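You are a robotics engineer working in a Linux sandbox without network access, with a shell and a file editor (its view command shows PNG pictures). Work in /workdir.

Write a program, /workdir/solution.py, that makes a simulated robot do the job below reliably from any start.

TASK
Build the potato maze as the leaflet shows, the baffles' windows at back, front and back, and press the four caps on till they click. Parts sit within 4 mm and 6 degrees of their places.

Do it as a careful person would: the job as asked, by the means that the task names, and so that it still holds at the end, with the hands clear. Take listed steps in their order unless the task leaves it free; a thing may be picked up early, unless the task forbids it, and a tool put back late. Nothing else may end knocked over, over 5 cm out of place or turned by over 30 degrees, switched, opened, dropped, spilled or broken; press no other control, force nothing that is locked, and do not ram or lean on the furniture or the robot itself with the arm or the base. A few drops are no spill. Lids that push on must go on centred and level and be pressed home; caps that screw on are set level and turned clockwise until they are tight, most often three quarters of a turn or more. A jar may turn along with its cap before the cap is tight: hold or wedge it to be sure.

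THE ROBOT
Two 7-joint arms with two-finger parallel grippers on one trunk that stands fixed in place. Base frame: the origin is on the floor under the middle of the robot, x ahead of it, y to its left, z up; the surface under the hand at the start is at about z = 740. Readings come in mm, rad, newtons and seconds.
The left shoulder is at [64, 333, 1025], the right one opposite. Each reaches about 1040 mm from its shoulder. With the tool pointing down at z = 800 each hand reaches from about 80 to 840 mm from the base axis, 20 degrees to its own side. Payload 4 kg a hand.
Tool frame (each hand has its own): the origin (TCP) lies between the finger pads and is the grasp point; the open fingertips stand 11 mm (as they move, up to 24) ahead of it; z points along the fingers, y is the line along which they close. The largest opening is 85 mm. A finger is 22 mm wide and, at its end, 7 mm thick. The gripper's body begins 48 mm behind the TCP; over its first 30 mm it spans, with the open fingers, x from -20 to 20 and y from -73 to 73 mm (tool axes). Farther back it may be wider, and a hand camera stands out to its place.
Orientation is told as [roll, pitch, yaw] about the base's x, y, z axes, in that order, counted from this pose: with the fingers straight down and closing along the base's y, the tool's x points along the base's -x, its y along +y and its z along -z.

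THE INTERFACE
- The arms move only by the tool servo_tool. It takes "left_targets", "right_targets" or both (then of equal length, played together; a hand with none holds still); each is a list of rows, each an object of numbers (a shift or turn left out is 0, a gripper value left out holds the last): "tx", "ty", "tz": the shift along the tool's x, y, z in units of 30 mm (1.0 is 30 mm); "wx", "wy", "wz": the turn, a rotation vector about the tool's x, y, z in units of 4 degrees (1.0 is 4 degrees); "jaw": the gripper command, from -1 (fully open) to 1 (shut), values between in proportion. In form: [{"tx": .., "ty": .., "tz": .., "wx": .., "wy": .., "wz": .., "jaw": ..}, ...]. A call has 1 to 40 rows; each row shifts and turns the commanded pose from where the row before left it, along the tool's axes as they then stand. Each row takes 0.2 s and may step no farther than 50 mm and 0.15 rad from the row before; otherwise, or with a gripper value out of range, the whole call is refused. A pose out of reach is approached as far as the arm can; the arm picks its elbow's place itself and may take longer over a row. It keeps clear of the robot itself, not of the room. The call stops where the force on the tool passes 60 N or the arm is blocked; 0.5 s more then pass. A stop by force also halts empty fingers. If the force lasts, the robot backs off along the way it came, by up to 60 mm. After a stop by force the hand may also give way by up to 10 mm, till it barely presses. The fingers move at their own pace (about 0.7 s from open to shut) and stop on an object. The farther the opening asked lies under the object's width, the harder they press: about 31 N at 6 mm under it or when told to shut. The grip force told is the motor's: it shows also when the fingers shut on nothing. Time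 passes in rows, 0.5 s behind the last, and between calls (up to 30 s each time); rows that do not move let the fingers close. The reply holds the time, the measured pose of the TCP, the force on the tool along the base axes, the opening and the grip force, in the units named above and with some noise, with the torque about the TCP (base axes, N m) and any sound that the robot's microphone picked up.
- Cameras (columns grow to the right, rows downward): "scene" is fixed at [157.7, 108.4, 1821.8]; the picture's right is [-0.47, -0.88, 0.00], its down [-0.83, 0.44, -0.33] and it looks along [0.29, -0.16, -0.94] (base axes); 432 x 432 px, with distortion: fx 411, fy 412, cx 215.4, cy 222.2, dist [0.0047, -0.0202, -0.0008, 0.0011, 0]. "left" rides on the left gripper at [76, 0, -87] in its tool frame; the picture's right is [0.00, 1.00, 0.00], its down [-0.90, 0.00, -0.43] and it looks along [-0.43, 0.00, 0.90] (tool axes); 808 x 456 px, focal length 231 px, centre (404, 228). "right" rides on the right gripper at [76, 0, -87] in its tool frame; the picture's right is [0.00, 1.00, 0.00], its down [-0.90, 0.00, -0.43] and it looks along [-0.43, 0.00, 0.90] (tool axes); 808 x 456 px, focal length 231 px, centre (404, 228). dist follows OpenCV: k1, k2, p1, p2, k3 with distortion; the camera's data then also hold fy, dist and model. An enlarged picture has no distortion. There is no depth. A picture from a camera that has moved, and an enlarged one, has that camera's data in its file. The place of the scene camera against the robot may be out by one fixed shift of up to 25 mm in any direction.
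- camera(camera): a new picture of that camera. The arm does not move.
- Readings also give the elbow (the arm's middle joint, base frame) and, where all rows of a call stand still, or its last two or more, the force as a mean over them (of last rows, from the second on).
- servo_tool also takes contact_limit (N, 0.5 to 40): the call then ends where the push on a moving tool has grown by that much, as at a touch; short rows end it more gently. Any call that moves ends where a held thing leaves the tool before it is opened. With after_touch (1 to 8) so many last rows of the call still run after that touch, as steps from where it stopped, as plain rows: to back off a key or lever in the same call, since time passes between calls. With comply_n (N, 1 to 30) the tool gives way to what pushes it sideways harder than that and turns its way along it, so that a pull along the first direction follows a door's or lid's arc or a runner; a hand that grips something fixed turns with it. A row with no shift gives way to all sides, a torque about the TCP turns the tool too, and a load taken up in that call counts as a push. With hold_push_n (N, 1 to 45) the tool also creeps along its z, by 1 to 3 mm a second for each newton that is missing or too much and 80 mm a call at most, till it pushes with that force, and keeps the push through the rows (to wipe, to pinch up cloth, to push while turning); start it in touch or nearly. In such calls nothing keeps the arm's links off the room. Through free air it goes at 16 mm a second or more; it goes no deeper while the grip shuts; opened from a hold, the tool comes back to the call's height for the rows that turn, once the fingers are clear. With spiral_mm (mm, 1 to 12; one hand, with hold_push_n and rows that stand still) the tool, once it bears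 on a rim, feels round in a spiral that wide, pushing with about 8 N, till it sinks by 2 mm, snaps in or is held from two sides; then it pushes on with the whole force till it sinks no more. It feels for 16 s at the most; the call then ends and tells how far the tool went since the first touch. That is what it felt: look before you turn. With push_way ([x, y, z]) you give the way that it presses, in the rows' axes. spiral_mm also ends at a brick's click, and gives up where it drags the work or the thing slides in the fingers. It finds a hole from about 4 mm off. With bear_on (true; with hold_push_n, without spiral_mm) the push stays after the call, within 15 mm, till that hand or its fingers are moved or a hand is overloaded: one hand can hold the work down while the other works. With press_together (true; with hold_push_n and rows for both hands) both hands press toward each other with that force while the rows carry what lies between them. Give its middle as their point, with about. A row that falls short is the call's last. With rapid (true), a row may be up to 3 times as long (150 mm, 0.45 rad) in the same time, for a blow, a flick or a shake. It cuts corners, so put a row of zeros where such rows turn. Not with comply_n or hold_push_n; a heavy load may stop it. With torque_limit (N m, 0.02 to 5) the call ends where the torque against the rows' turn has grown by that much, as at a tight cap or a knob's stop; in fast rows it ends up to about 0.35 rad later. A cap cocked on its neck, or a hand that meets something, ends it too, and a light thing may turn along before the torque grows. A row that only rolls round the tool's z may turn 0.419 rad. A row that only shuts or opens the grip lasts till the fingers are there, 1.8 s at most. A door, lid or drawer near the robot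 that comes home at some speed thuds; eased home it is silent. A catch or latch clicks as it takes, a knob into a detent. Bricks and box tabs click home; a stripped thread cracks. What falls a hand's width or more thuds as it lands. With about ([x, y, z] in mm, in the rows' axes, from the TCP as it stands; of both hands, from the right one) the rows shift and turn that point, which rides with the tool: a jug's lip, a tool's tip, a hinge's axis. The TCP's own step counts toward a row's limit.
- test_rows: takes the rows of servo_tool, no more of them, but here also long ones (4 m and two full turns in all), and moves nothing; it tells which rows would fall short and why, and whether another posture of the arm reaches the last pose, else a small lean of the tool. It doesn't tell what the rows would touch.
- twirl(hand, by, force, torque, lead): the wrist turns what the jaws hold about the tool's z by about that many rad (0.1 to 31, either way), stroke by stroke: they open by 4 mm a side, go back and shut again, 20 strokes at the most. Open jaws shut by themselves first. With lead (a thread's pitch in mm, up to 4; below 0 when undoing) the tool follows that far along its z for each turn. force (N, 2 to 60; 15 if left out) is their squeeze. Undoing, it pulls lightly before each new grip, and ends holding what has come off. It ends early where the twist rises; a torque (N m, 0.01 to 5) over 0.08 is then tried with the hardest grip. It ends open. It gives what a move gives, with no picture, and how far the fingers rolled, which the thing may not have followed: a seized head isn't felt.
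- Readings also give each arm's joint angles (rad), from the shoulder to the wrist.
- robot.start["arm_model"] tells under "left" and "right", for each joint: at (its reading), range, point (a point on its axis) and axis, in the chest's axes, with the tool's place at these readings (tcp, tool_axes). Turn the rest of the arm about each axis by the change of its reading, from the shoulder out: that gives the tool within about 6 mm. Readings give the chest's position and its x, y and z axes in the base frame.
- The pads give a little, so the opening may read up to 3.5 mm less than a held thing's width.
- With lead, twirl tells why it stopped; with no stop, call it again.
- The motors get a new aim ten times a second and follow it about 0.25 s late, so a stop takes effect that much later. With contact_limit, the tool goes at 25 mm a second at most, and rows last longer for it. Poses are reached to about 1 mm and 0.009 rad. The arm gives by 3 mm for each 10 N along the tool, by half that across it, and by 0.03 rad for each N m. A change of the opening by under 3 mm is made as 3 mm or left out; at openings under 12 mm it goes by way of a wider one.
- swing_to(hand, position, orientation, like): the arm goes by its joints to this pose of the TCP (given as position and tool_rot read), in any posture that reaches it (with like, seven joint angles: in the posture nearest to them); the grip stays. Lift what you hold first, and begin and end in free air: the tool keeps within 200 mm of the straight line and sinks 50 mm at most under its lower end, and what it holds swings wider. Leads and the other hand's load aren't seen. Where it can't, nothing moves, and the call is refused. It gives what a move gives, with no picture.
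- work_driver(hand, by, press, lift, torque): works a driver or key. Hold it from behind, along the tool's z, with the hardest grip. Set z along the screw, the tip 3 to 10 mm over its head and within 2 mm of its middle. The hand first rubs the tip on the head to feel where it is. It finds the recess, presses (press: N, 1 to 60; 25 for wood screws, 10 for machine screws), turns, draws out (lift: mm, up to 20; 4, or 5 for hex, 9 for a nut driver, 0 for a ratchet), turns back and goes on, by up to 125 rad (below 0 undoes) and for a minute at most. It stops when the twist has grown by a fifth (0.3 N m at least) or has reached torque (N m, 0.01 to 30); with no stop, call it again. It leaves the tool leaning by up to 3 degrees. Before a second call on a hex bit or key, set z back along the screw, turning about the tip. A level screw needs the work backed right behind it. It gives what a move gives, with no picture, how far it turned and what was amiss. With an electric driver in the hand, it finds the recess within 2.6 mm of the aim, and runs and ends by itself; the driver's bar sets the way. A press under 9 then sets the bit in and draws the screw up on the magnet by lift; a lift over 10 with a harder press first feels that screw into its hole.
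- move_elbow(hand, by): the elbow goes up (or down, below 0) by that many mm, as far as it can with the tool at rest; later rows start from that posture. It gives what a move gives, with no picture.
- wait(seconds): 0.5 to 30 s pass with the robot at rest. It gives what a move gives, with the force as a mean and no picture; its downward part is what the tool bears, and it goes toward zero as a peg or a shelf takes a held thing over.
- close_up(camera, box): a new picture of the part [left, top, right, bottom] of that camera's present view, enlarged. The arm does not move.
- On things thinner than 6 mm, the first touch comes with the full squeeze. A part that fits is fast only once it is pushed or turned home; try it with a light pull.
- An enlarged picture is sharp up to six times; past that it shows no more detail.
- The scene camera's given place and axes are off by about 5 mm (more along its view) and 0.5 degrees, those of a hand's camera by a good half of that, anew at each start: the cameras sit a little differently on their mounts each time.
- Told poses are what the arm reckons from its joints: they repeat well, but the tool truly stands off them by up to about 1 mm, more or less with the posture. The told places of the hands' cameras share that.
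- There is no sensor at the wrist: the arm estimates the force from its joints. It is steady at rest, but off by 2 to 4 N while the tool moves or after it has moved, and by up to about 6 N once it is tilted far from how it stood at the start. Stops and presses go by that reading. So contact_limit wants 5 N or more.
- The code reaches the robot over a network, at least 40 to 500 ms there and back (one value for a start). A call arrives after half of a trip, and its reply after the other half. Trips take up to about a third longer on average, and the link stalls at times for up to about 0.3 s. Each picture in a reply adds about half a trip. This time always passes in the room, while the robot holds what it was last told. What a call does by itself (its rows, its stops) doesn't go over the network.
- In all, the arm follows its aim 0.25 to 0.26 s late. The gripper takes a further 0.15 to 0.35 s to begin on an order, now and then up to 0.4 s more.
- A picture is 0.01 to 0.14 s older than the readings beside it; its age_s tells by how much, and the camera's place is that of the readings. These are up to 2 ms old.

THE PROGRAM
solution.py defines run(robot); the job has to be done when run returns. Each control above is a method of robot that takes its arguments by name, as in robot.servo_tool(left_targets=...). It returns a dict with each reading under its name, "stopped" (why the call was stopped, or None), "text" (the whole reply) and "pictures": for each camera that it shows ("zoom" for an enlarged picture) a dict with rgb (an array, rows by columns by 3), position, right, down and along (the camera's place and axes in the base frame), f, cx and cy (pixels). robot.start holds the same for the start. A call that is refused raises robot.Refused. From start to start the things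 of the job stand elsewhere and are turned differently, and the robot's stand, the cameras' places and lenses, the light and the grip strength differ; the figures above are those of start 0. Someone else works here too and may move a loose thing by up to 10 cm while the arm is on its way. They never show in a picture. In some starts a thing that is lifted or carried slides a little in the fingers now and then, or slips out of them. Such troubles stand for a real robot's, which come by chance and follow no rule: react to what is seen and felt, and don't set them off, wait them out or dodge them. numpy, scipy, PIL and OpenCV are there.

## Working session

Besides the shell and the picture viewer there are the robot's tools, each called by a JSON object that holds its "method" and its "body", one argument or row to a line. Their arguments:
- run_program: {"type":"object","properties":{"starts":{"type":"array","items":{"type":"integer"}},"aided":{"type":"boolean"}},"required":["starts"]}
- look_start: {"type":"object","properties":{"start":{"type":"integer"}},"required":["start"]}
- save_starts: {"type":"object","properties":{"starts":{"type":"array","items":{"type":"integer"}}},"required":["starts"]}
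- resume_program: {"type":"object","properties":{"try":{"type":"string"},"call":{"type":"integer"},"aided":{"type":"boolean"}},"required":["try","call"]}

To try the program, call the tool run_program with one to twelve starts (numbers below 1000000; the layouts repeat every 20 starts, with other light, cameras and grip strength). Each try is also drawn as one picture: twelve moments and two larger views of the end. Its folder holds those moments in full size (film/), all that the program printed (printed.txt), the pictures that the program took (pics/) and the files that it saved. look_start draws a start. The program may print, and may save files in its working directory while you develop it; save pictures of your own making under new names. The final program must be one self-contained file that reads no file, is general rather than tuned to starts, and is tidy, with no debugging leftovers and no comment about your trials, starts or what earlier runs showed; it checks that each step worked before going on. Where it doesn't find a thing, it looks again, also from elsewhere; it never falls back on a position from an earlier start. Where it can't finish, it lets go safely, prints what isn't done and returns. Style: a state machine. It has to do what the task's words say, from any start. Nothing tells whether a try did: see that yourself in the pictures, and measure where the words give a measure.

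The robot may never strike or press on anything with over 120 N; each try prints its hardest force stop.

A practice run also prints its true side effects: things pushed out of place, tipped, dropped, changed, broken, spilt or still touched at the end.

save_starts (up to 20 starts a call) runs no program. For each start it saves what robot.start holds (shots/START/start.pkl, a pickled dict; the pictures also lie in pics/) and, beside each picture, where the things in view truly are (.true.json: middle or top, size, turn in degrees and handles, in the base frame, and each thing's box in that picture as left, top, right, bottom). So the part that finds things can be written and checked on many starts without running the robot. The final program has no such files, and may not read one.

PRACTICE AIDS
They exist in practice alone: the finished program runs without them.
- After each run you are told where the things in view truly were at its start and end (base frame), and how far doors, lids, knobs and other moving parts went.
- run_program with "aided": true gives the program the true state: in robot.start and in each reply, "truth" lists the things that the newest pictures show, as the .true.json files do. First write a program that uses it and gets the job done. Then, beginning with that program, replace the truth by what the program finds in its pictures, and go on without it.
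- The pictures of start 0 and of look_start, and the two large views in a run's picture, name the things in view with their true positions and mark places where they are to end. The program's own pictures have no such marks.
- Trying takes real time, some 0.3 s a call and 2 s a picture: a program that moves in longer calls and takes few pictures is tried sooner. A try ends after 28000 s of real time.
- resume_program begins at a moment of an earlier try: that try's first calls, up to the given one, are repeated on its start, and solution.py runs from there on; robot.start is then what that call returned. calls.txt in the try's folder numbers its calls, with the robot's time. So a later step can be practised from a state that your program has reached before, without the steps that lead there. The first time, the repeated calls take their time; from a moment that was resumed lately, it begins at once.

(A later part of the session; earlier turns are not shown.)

```bash
cd /workdir && cat src/g_build.py
```

```text
# ---------------------------------------------------------------- the job

class Grip:
    """How a kind of part is held: the heights above its foot of the pads' contact and of the fingertips,
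    its width, the openings for taking it and for letting it go, and where along it the fingers may lie."""

    def __init__(self, contact, lowest, width, opening, release, spots=(0.0,)):
        self.contact, self.lowest, self.width, self.opening, self.release = contact, lowest, width, opening, release
        self.spots = spots

    def tools(self, yaws, lean):
        """The tool's possible poses in the part's frame."""
        overlap = (self.contact - self.lowest - 11 * np.sin(lean)) / np.cos(lean)
        return [tool_pose([x, 0, self.contact], yaw, lean).moved(z=overlap - finger_reach(self.width))
                for x in self.spots for yaw in yaws]


SHORT_GRIP, LONG_GRIP = Grip(76, 61, 4, 22, 14), Grip(76, 61, 4, 22, 14, spots=(-6.0, -2.5, 2.5, 6.0))
GRIPS = {POT: Grip(34, 24, 53, 72, 68), POTATO: Grip(25, 16, 37, 56, 50), BAFFLE: Grip(87, 72, 4, 22, 14),
         POST: Grip(94, 78, 20, 38, 30), LID: Grip(17, 7, 23, 42, 38), CAP: Grip(11, 3.5, 20, 36, 30),
         WINDOW_WALL: SHORT_GRIP, SHORT_WALL: SHORT_GRIP, LONG_WALL: LONG_GRIP, PANE: LONG_GRIP}


FEELERS = 1.2 * np.array([(0, 0, 0), (0, 1, 0), (0, -1, 0), (1, 0, 0), (-1, 0, 0)])


class Step:
    """One part, its seat in the maze's frame, how deep it is led into it, and the posts that lead it."""

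    def __init__(self, part, place, yaw, depth, guides=()):
        self.part, self.seat, self.depth, self.guides = part, Frame(place, np.radians(yaw)), depth, guides
        self.grip, self.home = GRIPS[part.shape], (part.holder, part.offset)


def leaflet(bench):
    """The steps in the leaflet's order. A baffle's own x points to its window."""
    window, *baffles, short, pane, long = bench.panels
    posts, post_top = bench.posts, POST_HEIGHT - SOCKET_DEPTH
    return [Step(bench.pot, [RECESS_X, 0, -RECESS_DEPTH], 0, RECESS_DEPTH),
            Step(bench.potato, [RECESS_X, 0, SOIL_HEIGHT - RECESS_DEPTH], 0, POT_HEIGHT - SOIL_HEIGHT),
            *(Step(baffle, [x, 0, -SLOT_DEPTH], yaw, SLOT_DEPTH) for baffle, x, yaw in zip(baffles, SLOTS, (90, -90, 90))),
            *(Step(post, [x, y, -SOCKET_DEPTH], 0, SOCKET_DEPTH) for post, (x, y) in zip(posts, CORNERS)),
            Step(window, [105, 0, 0], 90, post_top, posts[1:3]),
            Step(short, [-105, 0, 0], 90, post_top, posts[::3]),
            Step(long, [0, 50, 0], 0, post_top, posts[:2]),
            Step(pane, [0, -50, 0], 0, post_top, posts[2:]),
            Step(bench.lid, [0, 0, post_top], 0, PIN_HEIGHT, posts),
            *(Step(cap, [x, y, post_top + LID_THICKNESS + 1], 0, PIN_HEIGHT - LID_THICKNESS - 1, [post])
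              for cap, post, (x, y) in zip(bench.caps, posts, CORNERS))]


def turns(symmetry):
    return np.linspace(0, 2 * np.pi, symmetry or 24, endpoint=False)


def window_points(side):
    return np.array([(side * x, y, z) for x in range(7, 38, 3) for y in (-2.1, 2.1) for z in (85, 81)], float)


class Builder:
    """A state machine: each state is a method that returns the next state."""

    def __init__(self, robot):
        self.link = Link(robot)
        self.bench = Bench(self.link)
        self.steps, self.unpressed = leaflet(self.bench), []
        self.hand, self.grasp, self.setbacks, self.clicks = self.bench.hands[0], None, 0, 0

    def run(self):
        state = self.survey
        while state:
            try:
                state = state()
            except Setback as setback:
                print(f"Setback: {setback}.")
                self.setbacks += 1
                state = None if state == self.give_up else self.recover if self.setbacks < 7 else self.give_up
        undone = [f"fit {step.part.name}" for step in self.steps] + [f"press {cap.name}" for cap in self.unpressed]
        print(f"Not done: {', '.join(undone)}." if undone else "The potato maze is built.")

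    # ---- helpers

    @property
    def step(self):
        return self.steps[0]

    def holding(self):
        return bool(self.steps) and self.step.part.holder is self.hand and self.hand.width > self.step.grip.width / 2

    def check_hold(self):
        if not self.holding():
            raise Setback(f"the {self.step.part.name} is not in the fingers")

    def rise(self):
        height = self.bench.safe_height(self.hand) - self.hand.aim.place[2]
        if height > 0:
            self.hand.go(self.hand.aim.raised(min(height, 22)), self.hand.aim.raised(height), speed=(50, 150))

    def strain(self, hand, tools, opening, lift):
        """How awkward each tool pose is: for the arm's reach, for the wrist and for the room around the fingers."""
        skin = gripper_skin(opening)
        skins = np.array([np.vstack([tool.at(skin), tool.raised(22).at(skin)]) for tool in tools])
        room = self.bench.clearance(skins, self.step.part)
        cost = 0.5 * np.maximum(0, 15 - room) + 6 * np.maximum(0, 6 - room) + 200 * (room < 0.5)
        for k, tool in enumerate(tools):
            spare, bend, twist = hand.spare_reach(tool.raised(lift)), hand.spare_bend(tool.raised(lift)), abs(hand.twist(tool))
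            cost[k] += 3 * max(0, 35 - spare) + 1000 * max(0, 8 - spare) + 0.8 * max(0, 50 - bend)
            cost[k] += 2 * twist ** 2 + 1000 * (twist > WIDEST_TWIST - 1.2 * tool.lean)
            cost[k] += 0.5 * max(0, -hand.outward * tool.place[1] - 250)
        return cost

    def best_seating(self, hand, grasp, seat):
        """The least awkward of the tool poses that put the part into the seat, and its strain."""
        shape = self.step.part.shape
        tools = [seat.moved(yaw=yaw) @ grasp for yaw in turns(1 if shape is BAFFLE else shape.symmetry)]
        cost = self.strain(hand, tools, self.step.grip.release, FREE_AIR - seat.place[2])
        inward = self.bench.base.pose.place - seat.place
        cost += [-0.05 * inward @ turn(tool.yaw)[:, 0] for tool in tools]
        return tools[np.argmin(cost)], cost.min()

    def plan_grasp(self, hands):
        """Chooses the hand, and the tool's pose in the part's frame, that suit both taking and seating it."""
        part, grip, options = self.step.part, self.step.grip, []
        start, seat = part.pose.upright(), self.bench.base.pose @ self.step.seat
        for hand in hands:
            for lean in np.radians([0, 12, 22, 32, 40]):
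                grasps = grip.tools(turns(part.shape.symmetry * (2 if part.shape is LID else 1)), lean)
                costs = self.strain(hand, [start @ grasp for grasp in grasps], grip.opening, FREE_AIR - start.place[2])
                for k in np.argsort(costs)[:8 if part.shape.symmetry else 1]:
                    cost = costs[k] + self.best_seating(hand, grasps[k], seat)[1]
                    options.append((cost + 130 * lean + flat_distance(hand.shoulder, start.place) / 15, hand, grasps[k]))
        _, self.hand, self.grasp = min(options, key=lambda option: option[0])

    def locate_part(self, picture):
        bench, part = self.bench, self.step.part
        lead = part.holder or part
        if not bench.recognise(lead, picture, lead.pose.place, 130):
            return False
        return part is lead or bench.confirm(part, [picture], self.play(part), self.least_fit(part))

    @staticmethod
    def play(part):
        return IN_SOCKET if part.shape is POST else IN_SLOT if part.shape in RACK_ORDER else STANDING

    @staticmethod
    def least_fit(part):
        return {PANE: 0.2, POTATO: 0.35}.get(part.shape, FAIR_FIT)

    def window_side(self, baffle, picture):
        """1 if the baffle's window is where its pose says, -1 if at its other end."""
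        light = []
        for side in (1, -1):
            points = baffle.pose.at(window_points(side))
            points = points[picture.visible(points, self.bench.things)]
            if len(points) < 6:
                raise Setback(f"the window of {baffle.name} is hidden")
            light.append(picture.colours(points).mean())
        if abs(light[0] - light[1]) < 0.2:
            raise Setback(f"the window of {baffle.name} cannot be made out")
        return np.sign(light[0] - light[1])

    def measure_hold(self, lifted=True):
        """Finds how the part lies in the fingers, which hold it true across but let it slide along the pads."""
        hand, part = self.hand, self.step.part
        picture, before = hand.look(part.corners), part.offset
        swivel = 0.02 if part.shape is LID else 0.004
        pivot = Frame(part.pose.at([0, 0, self.step.grip.contact]), hand.pose.yaw)
        along, down = (0.5 + 4 * np.sin(hand.pose.lean), 4.0) if lifted else (self.play(part)[0], 0.3)
        support = self.bench.fit(part, [picture], np.array([along, 0.5, down, 0.004, 0.006, swivel]), pivot)
        if support < GOOD_FIT and lifted:
            near, part.offset = part.offset, before
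            if self.bench.fit(part, [picture], np.array([4.0, 0.5, 8.0, 0.004, 0.07, 3 * swivel]), pivot) < support + 0.1:
                part.offset = near
        return picture

    def top_points(self, things):
        return np.vstack([thing.pose.at(rectangle(0, 0, *(0.9 * (thing.shape.high - thing.shape.low)[:2]),
                                                  thing.shape.high[2] + 0.1, 6.0)[:, :3]) for thing in things])

    def seat(self):
        """The part's seat, moved to where the tops of its posts really are."""
        base, step = self.bench.base, self.step
        if not step.guides:
            return base.pose @ step.seat
        height = step.seat.place[2] + step.depth + SOCKET_DEPTH
        tops = np.array([complex(*post.offset.at([0, 0, height])[:2]) for post in step.guides])
        places = np.array([complex(*CORNERS[self.bench.posts.index(post)]) for post in step.guides])
        yaw = np.angle(np.vdot(places - places.mean(), tops - tops.mean()))
        shift = tops.mean() - places.mean()
        return base.pose @ Frame(step.seat.place + [shift.real, shift.imag, 0], step.seat.yaw + yaw)

    # ---- states

    def survey(self):
        bench = self.bench
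        large = [bench.base, bench.rack, bench.lid]
        for hand in bench.hands if not bench.things else ():
            picture = Picture(self.link.readings["pictures"][hand.side], hand)
            bench.review(picture, [thing for thing in large if thing.offset is None])
        for thing in large:
            if thing.offset is None:
                bench.find(thing)
        return self.calibrate

    def calibrate(self):
        for hand, thing in zip(self.bench.hands, (self.bench.base, self.bench.lid)):
            if hand not in self.bench.calibrated:
                self.hand = hand
                self.bench.calibrate(hand, thing)
        return self.take_stock

    def take_stock(self):
        bench = self.bench
        while missing := [thing for thing in bench.kit if thing.offset is None]:
            bench.review(bench.find(missing[0], near=bench.lid), missing[1:])
        return self.choose

    def choose(self):
        self.setbacks, self.clicks = 0, self.link.clicks
        return self.approach if self.steps else self.press if self.unpressed else self.clear_away

    def approach(self):
        bench, part = self.bench, self.step.part
        self.plan_grasp(bench.hands)
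        hand = self.hand
        bench.take_turn(hand)
        above = part.pose.upright() @ self.grasp
        above = above.raised(bench.safe_height(hand) - above.place[2])
        aside = turn(part.pose.yaw)[:, 1] * (60 if part.shape in RACK_ORDER else 0)
        hand.travel(hand.within_reach(above.shifted(-aside)), bench.safe_height(hand), self.step.grip.opening)
        self.first_look = hand.look(np.vstack([(part.holder or part).corners, part.corners]), margin=25)
        before = part.pose
        if not self.locate_part(self.first_look):
            raise Setback(f"the {part.name} is not where it was")
        if part.shape is BAFFLE and self.window_side(part, self.first_look) < 0:
            part.pose = part.pose.moved(yaw=np.pi)
        if flat_distance(before.place, part.pose.place) > 12:
            bench.review(hand.look(), bench.kit)
            return self.approach
        return self.take

    def take(self):
        hand, part, grip = self.hand, self.step.part, self.step.grip
        self.plan_grasp([hand])
        hover = part.shape.high[2] - grip.lowest + 10
        hand.travel((part.pose.upright() @ self.grasp).raised(hover), self.bench.safe_height(hand))
        picture = hand.look(part.corners, margin=15)
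        if not self.bench.confirm(part, [picture], self.play(part), self.least_fit(part)):
            raise Setback(f"the {part.name} has gone from under the hand")
        self.bench.confirm(part, [self.first_look, picture], self.play(part), self.least_fit(part))
        tool = part.pose.upright() @ self.grasp
        hand.go(tool.raised(hover - 6), tool, contact_limit=9)
        hand.jaws(0)
        if abs(hand.width - grip.width) > 3:
            raise Setback(f"the fingers have not closed on the {part.name}")
        self.step.home = part.holder, part.offset
        part.holder, part.offset = hand, Frame(hand.pose.local(part.pose.place) * [1, 0, 1], self.grasp.axes.T)
        self.measure_hold(lifted=False)
        self.rise()
        self.check_hold()
        return self.align

    def align(self):
        bench, hand, step = self.bench, self.hand, self.step
        tool, _ = self.best_seating(hand, step.part.offset.inverse(), self.seat())
        if step.guides:
            points = self.top_points(step.guides)
        else:
            points = bench.base.pose.at(BASE.edges[::4, :3]) + 0.1 * UP
        before = bench.base.pose
        picture = bench.view(hand, tool.raised(bench.safe_height(hand) - tool.place[2]), points)
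        self.check_hold()
        if not bench.recognise(bench.base, picture, before.place, 130):
            bench.find(bench.base, hand)
            raise Setback("the maze was not where it had been")
        if np.linalg.norm(bench.base.pose.at(BASE.corners) - before.at(BASE.corners), axis=1).max() > 15:
            return self.align
        for post in step.guides:
            bench.confirm(post, [picture], IN_SOCKET)
        return self.insert

    def insert(self):
        bench, hand, step = self.bench, self.hand, self.step
        tool, _ = self.best_seating(hand, step.part.offset.inverse(), self.seat())
        hand.travel(tool.raised(step.depth + 12), bench.safe_height(hand))
        self.check_hold()
        picture = self.measure_hold()
        before = bench.base.offset
        support = bench.fit(bench.base, [picture], STANDING / 3)
        if support < GOOD_FIT or step.guides:
            bench.base.offset = before
        if 0 < support < POOR_FIT:
            raise Setback("the maze is no longer under the hand")
        tool, _ = self.best_seating(hand, step.part.offset.inverse(), self.seat())
        for shift in FEELERS:
            aim = tool.shifted(self.seat().axes @ shift)
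            hand.go(aim.raised(step.depth + 3), contact_limit=8)
            aim = aim.shifted(0.7 * (hand.aim.place - hand.pose.place) * [1, 1, 0])
            hand.move([aim.raised(max(step.depth - 5, 4)), aim.raised(3), aim.raised(-4)], (8, 25, 10), contact_limit=7)
            if 2.5 < hand.pose.place[2] - tool.place[2] < step.depth - 6:
                hand.move([aim.raised(-5)], 15, contact_limit=10)
            self.check_hold()
            height = hand.pose.place[2] - tool.place[2]
            if height < min(step.depth / 2, 30):
                return self.let_go
            hand.move([aim.raised(step.depth + 3)], 40)
            if not step.depth - 6 < height < step.depth + 3:
                break
        raise Setback(f"the {step.part.name} has not gone into its seat")

    def let_go(self):
        bench, hand, step = self.bench, self.hand, self.step
        part, seat = step.part, self.seat()
        if flat_distance(hand.pose.place, hand.aim.place) > 0.5:
            hand.move([hand.aim.shifted((hand.pose.place - hand.aim.place) * [1, 1, 0])], 20)
        hand.jaws(step.grip.release)
        part.pass_to(bench.base)
        part.pose = Frame(seat.place, seat.yaw + (part.pose.yaw - seat.yaw) * (part.shape.symmetry == 0))
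        self.rise()
        return self.inspect

    def inspect(self):
        bench, hand, part = self.bench, self.hand, self.step.part
        points = self.top_points([part])
        if part.shape is BAFFLE:
            points = part.pose.at(np.vstack([window_points(1), window_points(-1)])[::2] * [1, 1, 0.9])
        picture = bench.view(hand, hand.aim, points)
        bench.confirm(bench.base, [picture], STANDING / 2, GOOD_FIT)
        if not bench.confirm(part, [picture], self.play(part), 0.7 * self.least_fit(part)):
            raise Setback(f"the {part.name} is not to be seen in its seat")
        if part.shape is CAP and self.link.clicks == self.clicks:
            self.unpressed.append(part)
        self.steps.pop(0)
        return self.choose

    def press(self):
        bench, cap = self.bench, self.unpressed[0]
        self.hand = hand = min(bench.hands, key=lambda each: flat_distance(each.shoulder, cap.pose.place))
        bench.take_turn(hand)
        bearing = heading(cap.pose.place - hand.shoulder)
        yaw = bearing + np.clip(wrap(heading(bench.base.pose.place - cap.pose.place) - bearing), -2.0, 2.0)
        hand.jaws(0)
        picture = bench.view(hand, tool_pose([*cap.pose.place[:2], bench.safe_height(hand) + 20], yaw), self.top_points([cap]))
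        if not bench.confirm(cap, [picture], STANDING):
            bench.find(bench.base, hand)
            raise Setback(f"{cap.name} is not where it was put")
        tool, clicks = tool_pose(cap.pose.at([0, 0, CAP_HEIGHT + finger_reach(0)]), yaw), self.link.clicks
        hand.travel(tool.raised(6), bench.safe_height(hand))
        idle = hand.reading("contact_force")
        for depth in range(3, 64, 3):
            stopped = hand.servo([{"tz": (9 if depth == 3 else 3) / 60}] * 2 + [{"tz": 0.0}] * 2)
            if stopped or self.link.clicks > clicks or np.linalg.norm(hand.reading("contact_force") - idle) > 48:
                break
        hand.aim = tool.raised(-depth)
        hand.move([tool.raised(6)], 40)
        self.rise()
        self.unpressed.pop(0)
        if self.link.clicks == clicks:
            self.unpressed.append(cap)
            raise Setback(f"{cap.name} has not clicked")
        return self.choose

    def clear_away(self):
        for hand in self.bench.hands:
            self.bench.park(hand)

    def recover(self):
        bench, hand = self.bench, self.hand
        if self.holding():
            self.rise()
            return self.align
        part = self.step.part if self.steps else None
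        if part and part.holder is hand:
            part.holder, part.offset = self.step.home
        elif part and hand.width < self.step.grip.release - 4:
            hand.jaws(self.step.grip.opening)
        self.rise()
        if len(bench.calibrated) < 2 or len(bench.things) < len(bench.kit):
            return self.survey
        if not part:
            return self.press if self.unpressed else self.clear_away
        if part.holder is bench.base:
            return self.inspect
        bench.find(part.holder or part)
        return self.approach

    def give_up(self):
        if self.holding():
            self.rise()
            holder, offset = self.step.home
            tool = (holder.pose @ offset if holder else offset) @ self.step.part.offset.inverse()
            self.hand.travel(tool.raised(25), self.bench.safe_height(self.hand))
            self.hand.move([tool.raised(-5)], 12, contact_limit=7)
            self.hand.jaws(self.step.grip.release)
            self.step.part.pass_to(None)
        self.rise()
        return self.clear_away()


def run(robot):
    Builder(robot).run()
```

```bash
cd /workdir && cat dev/build.sh dev/log.py dev/dry.py dev/ed.py dev/off.py; ls runs
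```

```text
#!/bin/bash
cd /workdir; cat src/*.py > solution.py; cp solution.py dev/sol.py; if [ -n "$1" ]; then cat "$@" >> solution.py; fi; python3 -m py_compile solution.py && echo built


# ======== development logging (not part of the final program)
import json as _json, time as _time, traceback as _tb
np.set_printoptions(precision=2, suppress=True, linewidth=220)
_S = dict(n=0, truth={}, B=None, log=None, stop=None)
def _w(*a):
    _S['log'].write(' '.join(str(x) for x in a) + '\n'); _S['log'].flush()
def _f(F): return f"{F.place}{np.degrees(Rotation.from_matrix(F.axes).as_euler('xyz'))}"
def _dump(F): return None if F is None else [F.place.tolist(), F.axes.tolist()]
_call0 = Link.call
def _call(self, tool, **a):
    r = _call0(self, tool, **a); _S['n'] += 1
    if tool == 'servo_tool':
        side = 'left' if 'left_targets' in a else 'right'
        o = {k: v for k, v in a.items() if 'targets' not in k}
        heard = [l for l in r['text'].splitlines() if 'heard' in l]
        _w(f"  #{_S['n']} t{r['clock']:.0f} {side[0]} {len(a[side + '_targets'])}r {o or ''} p{np.array(r[side + '_position'])} F{np.array(r[side + '_contact_force'])} w{r[side + '_gripper_width']} q{np.array(r[side + '_joint angles'])} ey{r[side + '_elbow'][1]:.0f}", (r['stopped'] or '')[:60], heard or '')
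    elif tool in ('move_elbow', 'swing_to'):
        side = a['hand']; _w(f"  #{_S['n']} t{r['clock']:.0f} {side[0]} {tool} p{np.array(r[side + '_position'])} q{np.array(r[side + '_joint angles'])} ey{r[side + '_elbow'][1]:.0f}", (r['stopped'] or '')[:60])
    if r.get('truth'):
        T = r['truth']; T = T.get('things', T) if isinstance(T, dict) else T
        _S['last_truth'] = T
        if tool in ('camera', 'close_up'):
            _S['tf'].write(_json.dumps([_S['n'], T]) + '\n'); _S['tf'].flush()
    return r
Link.call = _call
_pic0 = Picture.__init__
def _pic(self, data, hand):
    _pic0(self, data, hand); self.n = _S['n']; b = _S['B'].bench
    _S['pf'].write(_json.dumps(dict(n=self.n, side=hand.side, mount=hand.mount.tolist(), width=hand.width, tool=_dump(hand.pose),
        things=[(t.name, getattr(t.holder, 'name', getattr(t.holder, 'side', None)), _dump(t.offset)) for t in b.kit])) + '\n'); _S['pf'].flush()
Picture.__init__ = _pic
_TN = {BASE: 'maze base', POT: 'clay pot', POTATO: 'seed potato', LID: 'maze lid', CAP: 'post cap', POST: 'corner post', BAFFLE: 'black baffle',
       WINDOW_WALL: 'window wall', SHORT_WALL: 'short wall', LONG_WALL: 'long wall', PANE: 'clear pane'}
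def _vs(thing):
    c = thing.pose.at((thing.shape.low + thing.shape.high) / 2)
    T = [t for t in _S.get('last_truth', []) if t['name'] == _TN.get(thing.shape)]
    if not T: return ''
    t = min(T, key=lambda t: np.linalg.norm(c - t['centre']))
    dy = np.degrees(wrap(thing.pose.yaw - np.radians(t['yaw']), 2 * np.pi / thing.shape.symmetry)) if thing.shape.symmetry else 0
    return f"TRUTH d{np.round(c - t['centre'], 1)} dyaw {dy:.1f} tilt {t['tilt']}"
_fit0 = fit
def fit(thing, pictures, spread, others=(), pivot=None):
    before = thing.pose; ref = pivot or before
    s = _fit0(thing, pictures, spread, others, pivot)
    d = ref.inverse() @ thing.pose @ before.inverse() @ ref
    _w(f"    fit {thing.name} {[p.n for p in pictures]} s{spread[0]:.1f} -> {s:.2f} d{_f(d)}", _vs(thing), pictures[0].hand.mount * [1, 1, 1, 1e3, 1e3, 1e3] if len(spread) > 6 else '')
    return s
_search0 = search
def search(things, picture, centre, radius, yaws, count=3):
    r = _search0(things, picture, centre, radius, yaws, count)
    _w(f"    search {things[0].name} [{picture.n}] r{radius}", [(round(s, 2), *np.round(p.place[:2]).tolist(), round(np.degrees(p.yaw))) for s, p in r]); return r
def _state(name):
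    f0 = getattr(Builder, name)
    def f(self):
        _w(f"== {name} {self.steps[0].part.name if self.steps else ''} #{_S['n']} t{self.link.readings['clock']:.0f} real{_time.time() - _S['t0']:.0f}")
        try: return f0(self)
        except Setback as e:
            _w('!! SETBACK', e); print(f"[#{_S['n']} {name}]", end=' '); raise
    setattr(Builder, name, f)
for _n in [n for n in 'survey calibrate take_stock approach take align insert let_go inspect press clear_away recover give_up retrieve review finish'.split() if hasattr(Builder, n)]: _state(_n)
_plan0 = Builder.plan_grasp
def _plan(self, *a):
    _plan0(self, *a); t = self.step.part.pose.upright() @ self.grasp
    _w(f"    plan {self.hand.side} lean {np.degrees(self.grasp.lean):.0f} twist {np.degrees(self.hand.twist(t)):.0f} spare {self.hand.spare_reach(t):.0f}")
Builder.plan_grasp = _plan
def run(robot):
    _S.update(log=open('log.txt', 'w'), pf=open('pics.jsonl', 'w'), tf=open('truth.jsonl', 'w'), t0=_time.time(), n=0)
    if robot.start.get('truth'):
        T = robot.start['truth']; _S['last_truth'] = T.get('things', T) if isinstance(T, dict) else T
    _S['B'] = Builder(robot)
    try: _S['B'].run()
    except Exception:
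        _w(_tb.format_exc()); raise
    print(f"calls {_S['n']} clock {_S['B'].link.readings['clock']:.0f} real {_time.time() - _S['t0']:.0f}")
"""dry run: kinematic stub robot, vision stubbed with the truth"""
import sys,pickle,time; sys.path.insert(0,'/workdir/dev')
import numpy as np, sol
from sol import *
from vis import truth
np.set_printoptions(precision=1,suppress=True,linewidth=220)
import os; V=os.environ.get('V')
class Fake:
    class Refused(Exception): pass
    def __init__(s,n):
        s.start=pickle.load(open(f'/workdir/shots/{n}/start.pkl','rb')); s.r=dict(s.start); s.B=None; s.rows=0; s.calls=0; s.pics=0; s.minspare=99; s.maxtw=0; s.near=999; s.minclear=(99,)
        s.pose={h:Frame(s.r[h+'_position'],Rotation.from_euler('xyz',s.r[h+'_tool_rot']).as_matrix()@np.diag([-1.,1,-1])) for h in('left','right')}
    def servo_tool(s,left_targets=None,right_targets=None,**o):
        h='left' if left_targets else 'right'; rows=left_targets or right_targets; s.r['text']=''; B=s.B; hand=B.bench.hands[h=='right']; s.calls+=1
        assert len(rows)<=40
        bl=[]
        for r in rows:
            v=np.array([r.get(k,0) for k in('tx','ty','tz','wx','wy','wz')])*([30]*3+[np.radians(4)]*3)
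            assert np.linalg.norm(v[:3])<=50 and np.linalg.norm(v[3:])<=.15,v
            s.pose[h]=s.pose[h].nudged(v); s.rows+=1; bl.append(hand.spare_bend(s.pose[h]))
            if 'jaw' in r: s.r[h+'_gripper_width']=max((1-r['jaw'])*42.5,B.step.grip.width if B.steps and r['jaw']==1 else 0)
            s.minspare=min(s.minspare,hand.spare_reach(s.pose[h])); s.near=min(s.near,hand.spare_bend(s.pose[h]) if s.calls>1 else 999); s.apart=min(getattr(s,'apart',999),flat_distance(s.pose['left'].place,s.pose['right'].place) if s.calls>2 else 999)
            if s.calls>8: s.maxtw=max(s.maxtw,abs(hand.twist(s.pose[h])))
        if V and s.calls>1 and min(bl)<35: print('   ',h,B.steps[0].part.name if B.steps else '',np.round([bl[0],min(bl),bl[-1]]),s.pose[h].place)
        if o.get('contact_limit')==7: s.pose[h]=s.pose[h].raised(4)
        if not B.steps and len(rows)==4 and 'wx' not in rows[0]: s.r['text']='heard: snap'
        p=s.pose[h]; s.r[h+'_position']=p.place.tolist(); s.r[h+'_tool_rot']=Rotation.from_matrix(p.axes@np.diag([-1.,1,-1])).as_euler('xyz').tolist()
        s.r[h+'_joint angles']=[0]*6+[-hand.outward*hand.twist(p)]
        if B.steps and B.bench.things:
            c=B.bench.clearance(p.at(gripper_skin(s.r[h+'_gripper_width']))[None],B.step.part)[0]
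            s.minclear=min(s.minclear,(round(c,1),B.step.part.name))
        return dict(s.r)
    def camera(s,camera,box=None):
        s.pics+=1; c=s.pose[camera]@Frame(CAMERA_PLACE,CAMERA_AXES)
        d=dict(rgb=np.zeros((20,20,3)),f=231,cx=404,cy=228,position=c.place,right=c.axes[:,0],down=c.axes[:,1],along=c.axes[:,2])
        s.r['text']=''
        return dict(s.r,pictures={camera:d,'zoom':d})
    close_up=camera
    def move_elbow(s,**k): return dict(s.r)
def go(n,verbose):
    d={}
    for t in truth(n): d.setdefault(t['name'],[]).append(t)
    F=Fake(n); B=Builder(F); F.B=B; b=B.bench
    fr=lambda t,z:Frame([*t['centre'][:2],z],np.radians(t['yaw']))
    b.base.offset=fr(d['maze base'][0],764); b.rack.offset=fr(d['window wall'][0],762).moved(y=120); b.lid.offset=fr(d['maze lid'][0],744)
    L=b.lid.offset; b.stand.offset=L.moved(0,-110,21); b.pot.offset=fr(d['clay pot'][0],744); b.potato.offset=fr(d['seed potato'][0],744)
    for c,(x,y) in zip(b.caps,((45,-163),(95,-163),(45,-203),(95,-203))): c.offset=L.moved(x,y)
    sol.fit=lambda *a,**k:0.9; Bench.recognise=lambda *a:True; sol.least_squares=lambda f,x:type('R',(),{'x':x}); Builder.window_side=lambda *a:1
    out=[]; i0=Builder.let_go
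    def lg(self):
        h=self.hand; out.append(f"{self.step.part.name[:2]}{h.side[0].upper()}{np.degrees(self.grasp.lean):.0f}/{np.degrees(h.twist(h.pose)):.0f}"); return i0(self)
    B.let_go=lambda:lg(B); t0=time.time(); B.run()
    print(n,' '.join(out),f'| rows {F.rows} calls {F.calls} pics {F.pics} spare {F.minspare:.0f} bend {F.near:.0f} apart {F.apart:.0f} twist {np.degrees(F.maxtw):.0f} clear {F.minclear} cpu {time.time()-t0:.0f}',flush=True)
for n in map(int,sys.argv[1:]): go(n,False)
import glob
def sub(a,b,n=1):
    hits=[p for p in sorted(glob.glob('/workdir/src/*.py')) if a in open(p).read()]
    assert len(hits)==1,(hits,a)
    s=open(hits[0]).read(); assert n==0 or s.count(a)==n,(s.count(a),a)
    open(hits[0],'w').write(s.replace(a,b))
def between(start,end,new):
    hits=[p for p in sorted(glob.glob('/workdir/src/*.py')) if start in open(p).read()]
    assert len(hits)==1,(hits,start)
    s=open(hits[0]).read(); assert s.count(start)==1,start; i=s.index(start); j=s.index(end,i+1) if end else len(s)
    open(hits[0],'w').write(s[:i]+new+s[j:])
"""offline helpers: load logged pictures as Picture objects, draw overlays"""
import sys,glob,json,time; sys.path.insert(0,'/workdir/dev')
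from sol import *
import vis
from vis import save,truth
np.set_printoptions(precision=2,suppress=True,linewidth=200)
rad,deg=np.radians,np.degrees
ML=np.array([-0.94,3.54,0.03,.00577,.00748,-.00584]); MR=np.array([-3.71,-0.27,-4.96,.0005,-.0011,-.0025])
class H: pass
def pic(path,mount=np.zeros(6),width=85):
    d=vis.load(path); h=H(); h.mount=np.array(mount,float); h.width=width
    cam=Frame(d['position'],Rotation.from_matrix(np.array([d['right'],d['down'],d['along']]).T).as_matrix())
    h.pose=cam@Frame(CAMERA_PLACE,CAMERA_AXES).inverse()
    p=Picture(d,h); p.tool=h.pose; p.rgb=d['rgb']; return p
def P(run,n,m=np.zeros(6),width=85): return pic(glob.glob(f'/workdir/runs/{run:03d}_*/pics/{n:03d}_*.png')[0],m,width)
def draw(p,things,others=(),scale=1,crop=None,gripper=False,gain=1):
    im=cv2.resize(np.clip(p.rgb*float(gain),0,255).astype(np.uint8),None,fx=scale,fy=scale,interpolation=cv2.INTER_CUBIC); U=[]
    for t in things:
        e=t.outline(p.camera.place,[p.gripper,*things,*others]); u=p.project(t.pose.at(e[:,:3]))*scale; U.append(u)
        for a in u:
            if 0<=a[0]<im.shape[1] and 0<=a[1]<im.shape[0]: im[int(a[1]),int(a[0])]=(0,255,255); im[int(a[1]),min(int(a[0])+1,im.shape[1]-1)]=(0,255,255)
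    if gripper:
        for b in p.gripper.shape.boxes[[0,2,3,4,5]]:
            c=p.project(p.gripper.pose.at(Shape([b]).corners))*scale
            cv2.polylines(im,[cv2.convexHull(c.astype(np.int32))],True,(255,0,255),1)
    if crop:
        u=np.vstack(U); lo=np.maximum(u.min(0)-crop,0).astype(int); hi=(u.max(0)+crop).astype(int); im=im[lo[1]:hi[1],lo[0]:hi[0]]
    return im
def tile(ims,cols,out='/workdir/v/a.png'):
    h=max(i.shape[0] for i in ims); w=max(i.shape[1] for i in ims); M=np.zeros((h*((len(ims)+cols-1)//cols),w*cols,3),np.uint8)
    for k,i in enumerate(ims): M[k//cols*h:k//cols*h+i.shape[0],k%cols*w:k%cols*w+i.shape[1]]=i
    save(out,M)
def fmt(F): return f'{F.place} rot {deg(Rotation.from_matrix(F.axes).as_euler("xyz"))}'
class _L:
    def __init__(s): s.readings={f'{h}_{k}':v for h in('left','right') for k,v in (('position',[0,0,0]),('tool_rot',[0,0,0]),('gripper_width',85))}
def rundir(run,start): return glob.glob(f'/workdir/runs/{run:03d}_start{start}*')[0]
def RP(run,start,n,side=None):
    """the picture of call n with the mount and the bench of that moment"""
    R=rundir(run,start); L=[json.loads(l) for l in open(R+'/pics.jsonl')]
    files=sorted(f for f in glob.glob(R+'/pics/*.png') if not f.split('/')[-1].startswith('000'))
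    later=[d for d in L if d['n']>0]
    if n==0: d=[d for d in L if d['n']==0 and d['side']==side][0]; f=R+f'/pics/000_{side}.png'
    else: k=[d['n'] for d in later].index(n); d=later[k]; f=files[k]
    link=_L(); b=Bench(link); hand=b.hands[d['side']=='right']; hand.mount=np.array(d['mount'])
    tool=Frame(*d['tool']); s=d['side']
    link.readings.update({s+'_position':tool.place,s+'_tool_rot':Rotation.from_matrix(tool.axes@np.diag([-1.,1,-1])).as_euler('xyz'),s+'_gripper_width':d['width']})
    by={t.name:t for t in b.kit}; by.update(left=b.hands[0],right=b.hands[1])
    for name,holder,off in d['things']:
        if name in by: by[name].holder=by.get(holder); by[name].offset=Frame(*off) if off else None
    data=vis.load(f); p=Picture(data,hand); p.rgb=data['rgb']; p.file=f
    return p,b
002_start1
003_start7
004_start7
005_start7
006_start7
007_start7
008_start7
009_start7
010_start7
011_start7
012_start7
013_start27
013_start34
014_start20
014_start27
014_start34
014_start38
015_start20
015_start21
015_start22
015_start23
015_start24
015_start25
015_start26
015_start28
016_start20
017_start41
017_start44
017_start45
017_start47
017_start49
017_start50
017_start51
017_start53
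017_start54
017_start56
017_start57
017_start58
018_start50
```

View /workdir/start0/pics/000_scene.png

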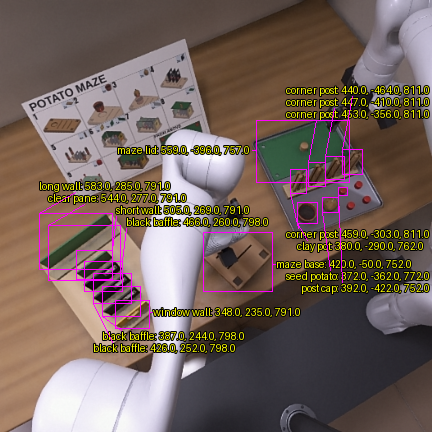

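```bash
cd /workdir && cp -r src old/src_017 && ls runs/017_start47 runs/017_start47/film && cat runs/017_start47/printed.txt | tail -20 && cat dev/sumr.py dev/slides2.py && grep -n "SETBACK" -B12 -A6 runs/017_start47/log.txt | cut -c1-230 | head -60
```

```text
runs/017_start47:
calls.txt
film
film.png
log.txt
pics
pics.jsonl
printed.txt
solution.py
truth.jsonl

runs/017_start47/film:
00_0s.png
01_31s.png
02_78s.png
03_103s.png
04_133s.png
05_171s.png
06_253s.png
07_314s.png
08_386s.png
09_485s.png
10_671s.png
11_771s.png
[#263 take] Setback: the left hand did not get where it should: stopped in row 10 (left hand): the held thing left the tool; the commanded pose is now the measured one.
The potato maze is built.
calls 469 clock 771 real 935
"""compact per-part summary of a run log"""
import sys,re,glob
for R in sys.argv[1:]:
    print('#####',R); state=''; line=''; part=None
    for l in open(R+'/log.txt'):
        if l.startswith('=='):
            m=re.match(r'== (\w+) (.*?) ?#(\d+)',l); state=m[1]
            if state in('approach','press','survey'): print(line); line=f'{m[2][:8] or state} #{m[3]}:'
            line+=' |'+state[:3]
        elif l.startswith('!!'): line+=' !!'+l[11:60].strip()
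        elif l.startswith('    fit'):
            m=re.match(r'    fit (.*?) \[.*?-> (\S+)',l); t=re.search(r'TRUTH d\[(.*?)\]',l)
            e=''
            if t: v=[float(x) for x in t[1].split()]; e=f'({(v[0]**2+v[1]**2)**.5:.1f})'
            line+=f' {m[1][:2]}{m[2][1:]}{e}'
        elif l.startswith('    search'): line+=' S'
        elif 'stopped' in l: line+=' *'
        elif 'snap' in l: line+=' SNAP'+re.search(r'F\[.*?\]',l)[0]
    print(line)
import sys,re
for R in sys.argv[1:]:
    out=[]; state=''
    for l in open(R+'/log.txt'):
        if l.startswith('=='): m=re.match(r'== (\w+) (.*?) ?#',l); state,part=m[1],m[2]; first=True
        elif state=='insert' and l.startswith('    fit '+part) and first:
            first=False; d=[float(x) for x in re.search(r' d\[(.*?)\]',l)[1].split()]
            if abs(d[2])>1.3: out.append(f'{part}:{d[2]:.0f}')
        elif 'left the tool' in l and l.startswith('  #'): out.append(f'DROP({part},{state})')
    print(R[5:],*out)
489-    fit rack [256] s1.5 -> 1.00 d[ 0.45 -0.13 -0.23][ 0.    0.   -0.06]  
490-    fit long wall [256] s0.7 -> 0.94 d[ 0.34 -0.02 -0.02][ 2.35  0.   -0.04] TRUTH d[ 0.4 -0.7  0.2] dyaw -0.3 tilt 2 
491-== take long wall #256 t446 real487
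492-    plan left lean 0 twist 81 spare 170
493-  #257 t448 l 2r  p[615.9 329.9 916.8] F[-0.9 -1.   0.6] w22.0 q[ 0.38  0.76  0.73  1.3  -0.51  1.26 -1.04] ey228  
494-  #258 t450 l 2r {'contact_limit': 9} p[615.8 330.  869.8] F[-1.4 -0.2 -0.7] w22.0 q[ 0.37  0.81  0.7   1.37 -0.54  1.15 -1.01] ey224  
495-    fit long wall [259] s0.7 -> 0.94 d[-0.47  0.01  0.01][-0.07 -0.02  0.15] TRUTH d[ 0.6 -0.2  0.2] dyaw -0.1 tilt 2 
496-    fit long wall [256, 259] s0.7 -> 0.93 d[ 0.42  0.11 -0.12][ 0.07  0.03 -0.06] TRUTH d[ 0.6 -0.7  0.1] dyaw -0.2 tilt 2 
497-  #260 t452 l 2r {'contact_limit': 9} p[615.3 330.7 831.4] F[-0.9 -0.2  0.6] w22.0 q[ 0.37  0.87  0.7   1.42 -0.59  1.07 -0.97] ey220  
498-  #261 t454 l 1r  p[615.1 330.7 831.6] F[-1.1 -0.1  1. ] w4.0 q[ 0.37  0.87  0.7   1.42 -0.59  1.07 -0.97] ey220  
499-    fit long wall [262] s0.7 -> 0.92 d[ 0.44 -0.7   0.01][ 0.03 -0.01  0.01] TRUTH d[ 0.9 -0.6 -0.9] dyaw -0.3 tilt 0 
500-  #263 t456 l 12r  p[615.4 330.6 927.8] F[ 0.7 -0.9 -0.1] w0.0 q[ 0.38  0.75  0.74  1.29 -0.5   1.28 -1.04] ey229 stopped in row 10 (left hand): the held thing left the tool; 
501:!! SETBACK the left hand did not get where it should: stopped in row 10 (left hand): the held thing left the tool; the commanded pose is now the measured one
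502-== recover long wall #263 t456 real496
503-  #264 t459 l 8r  p[435.9 275.1 999.9] F[0.2 0.2 0. ] w0.0 q[ 0.81  0.27  0.86  1.78 -0.22  1.18 -1.32] ey250  
504-    fit rack [265] s1.5 -> 0.96 d[-0.37 -0.18 -0.04][ 0.    0.   -0.04]  
505-== approach long wall #265 t459 real499
506-    plan left lean 0 twist 81 spare 170
507-  #266 t461 l 6r  p[556.2 341.7 918.3] F[-0.9 -1.6  0.6] w22.0 q[ 0.43  0.64  0.76  1.54 -0.47  1.15 -0.99] ey229  
```

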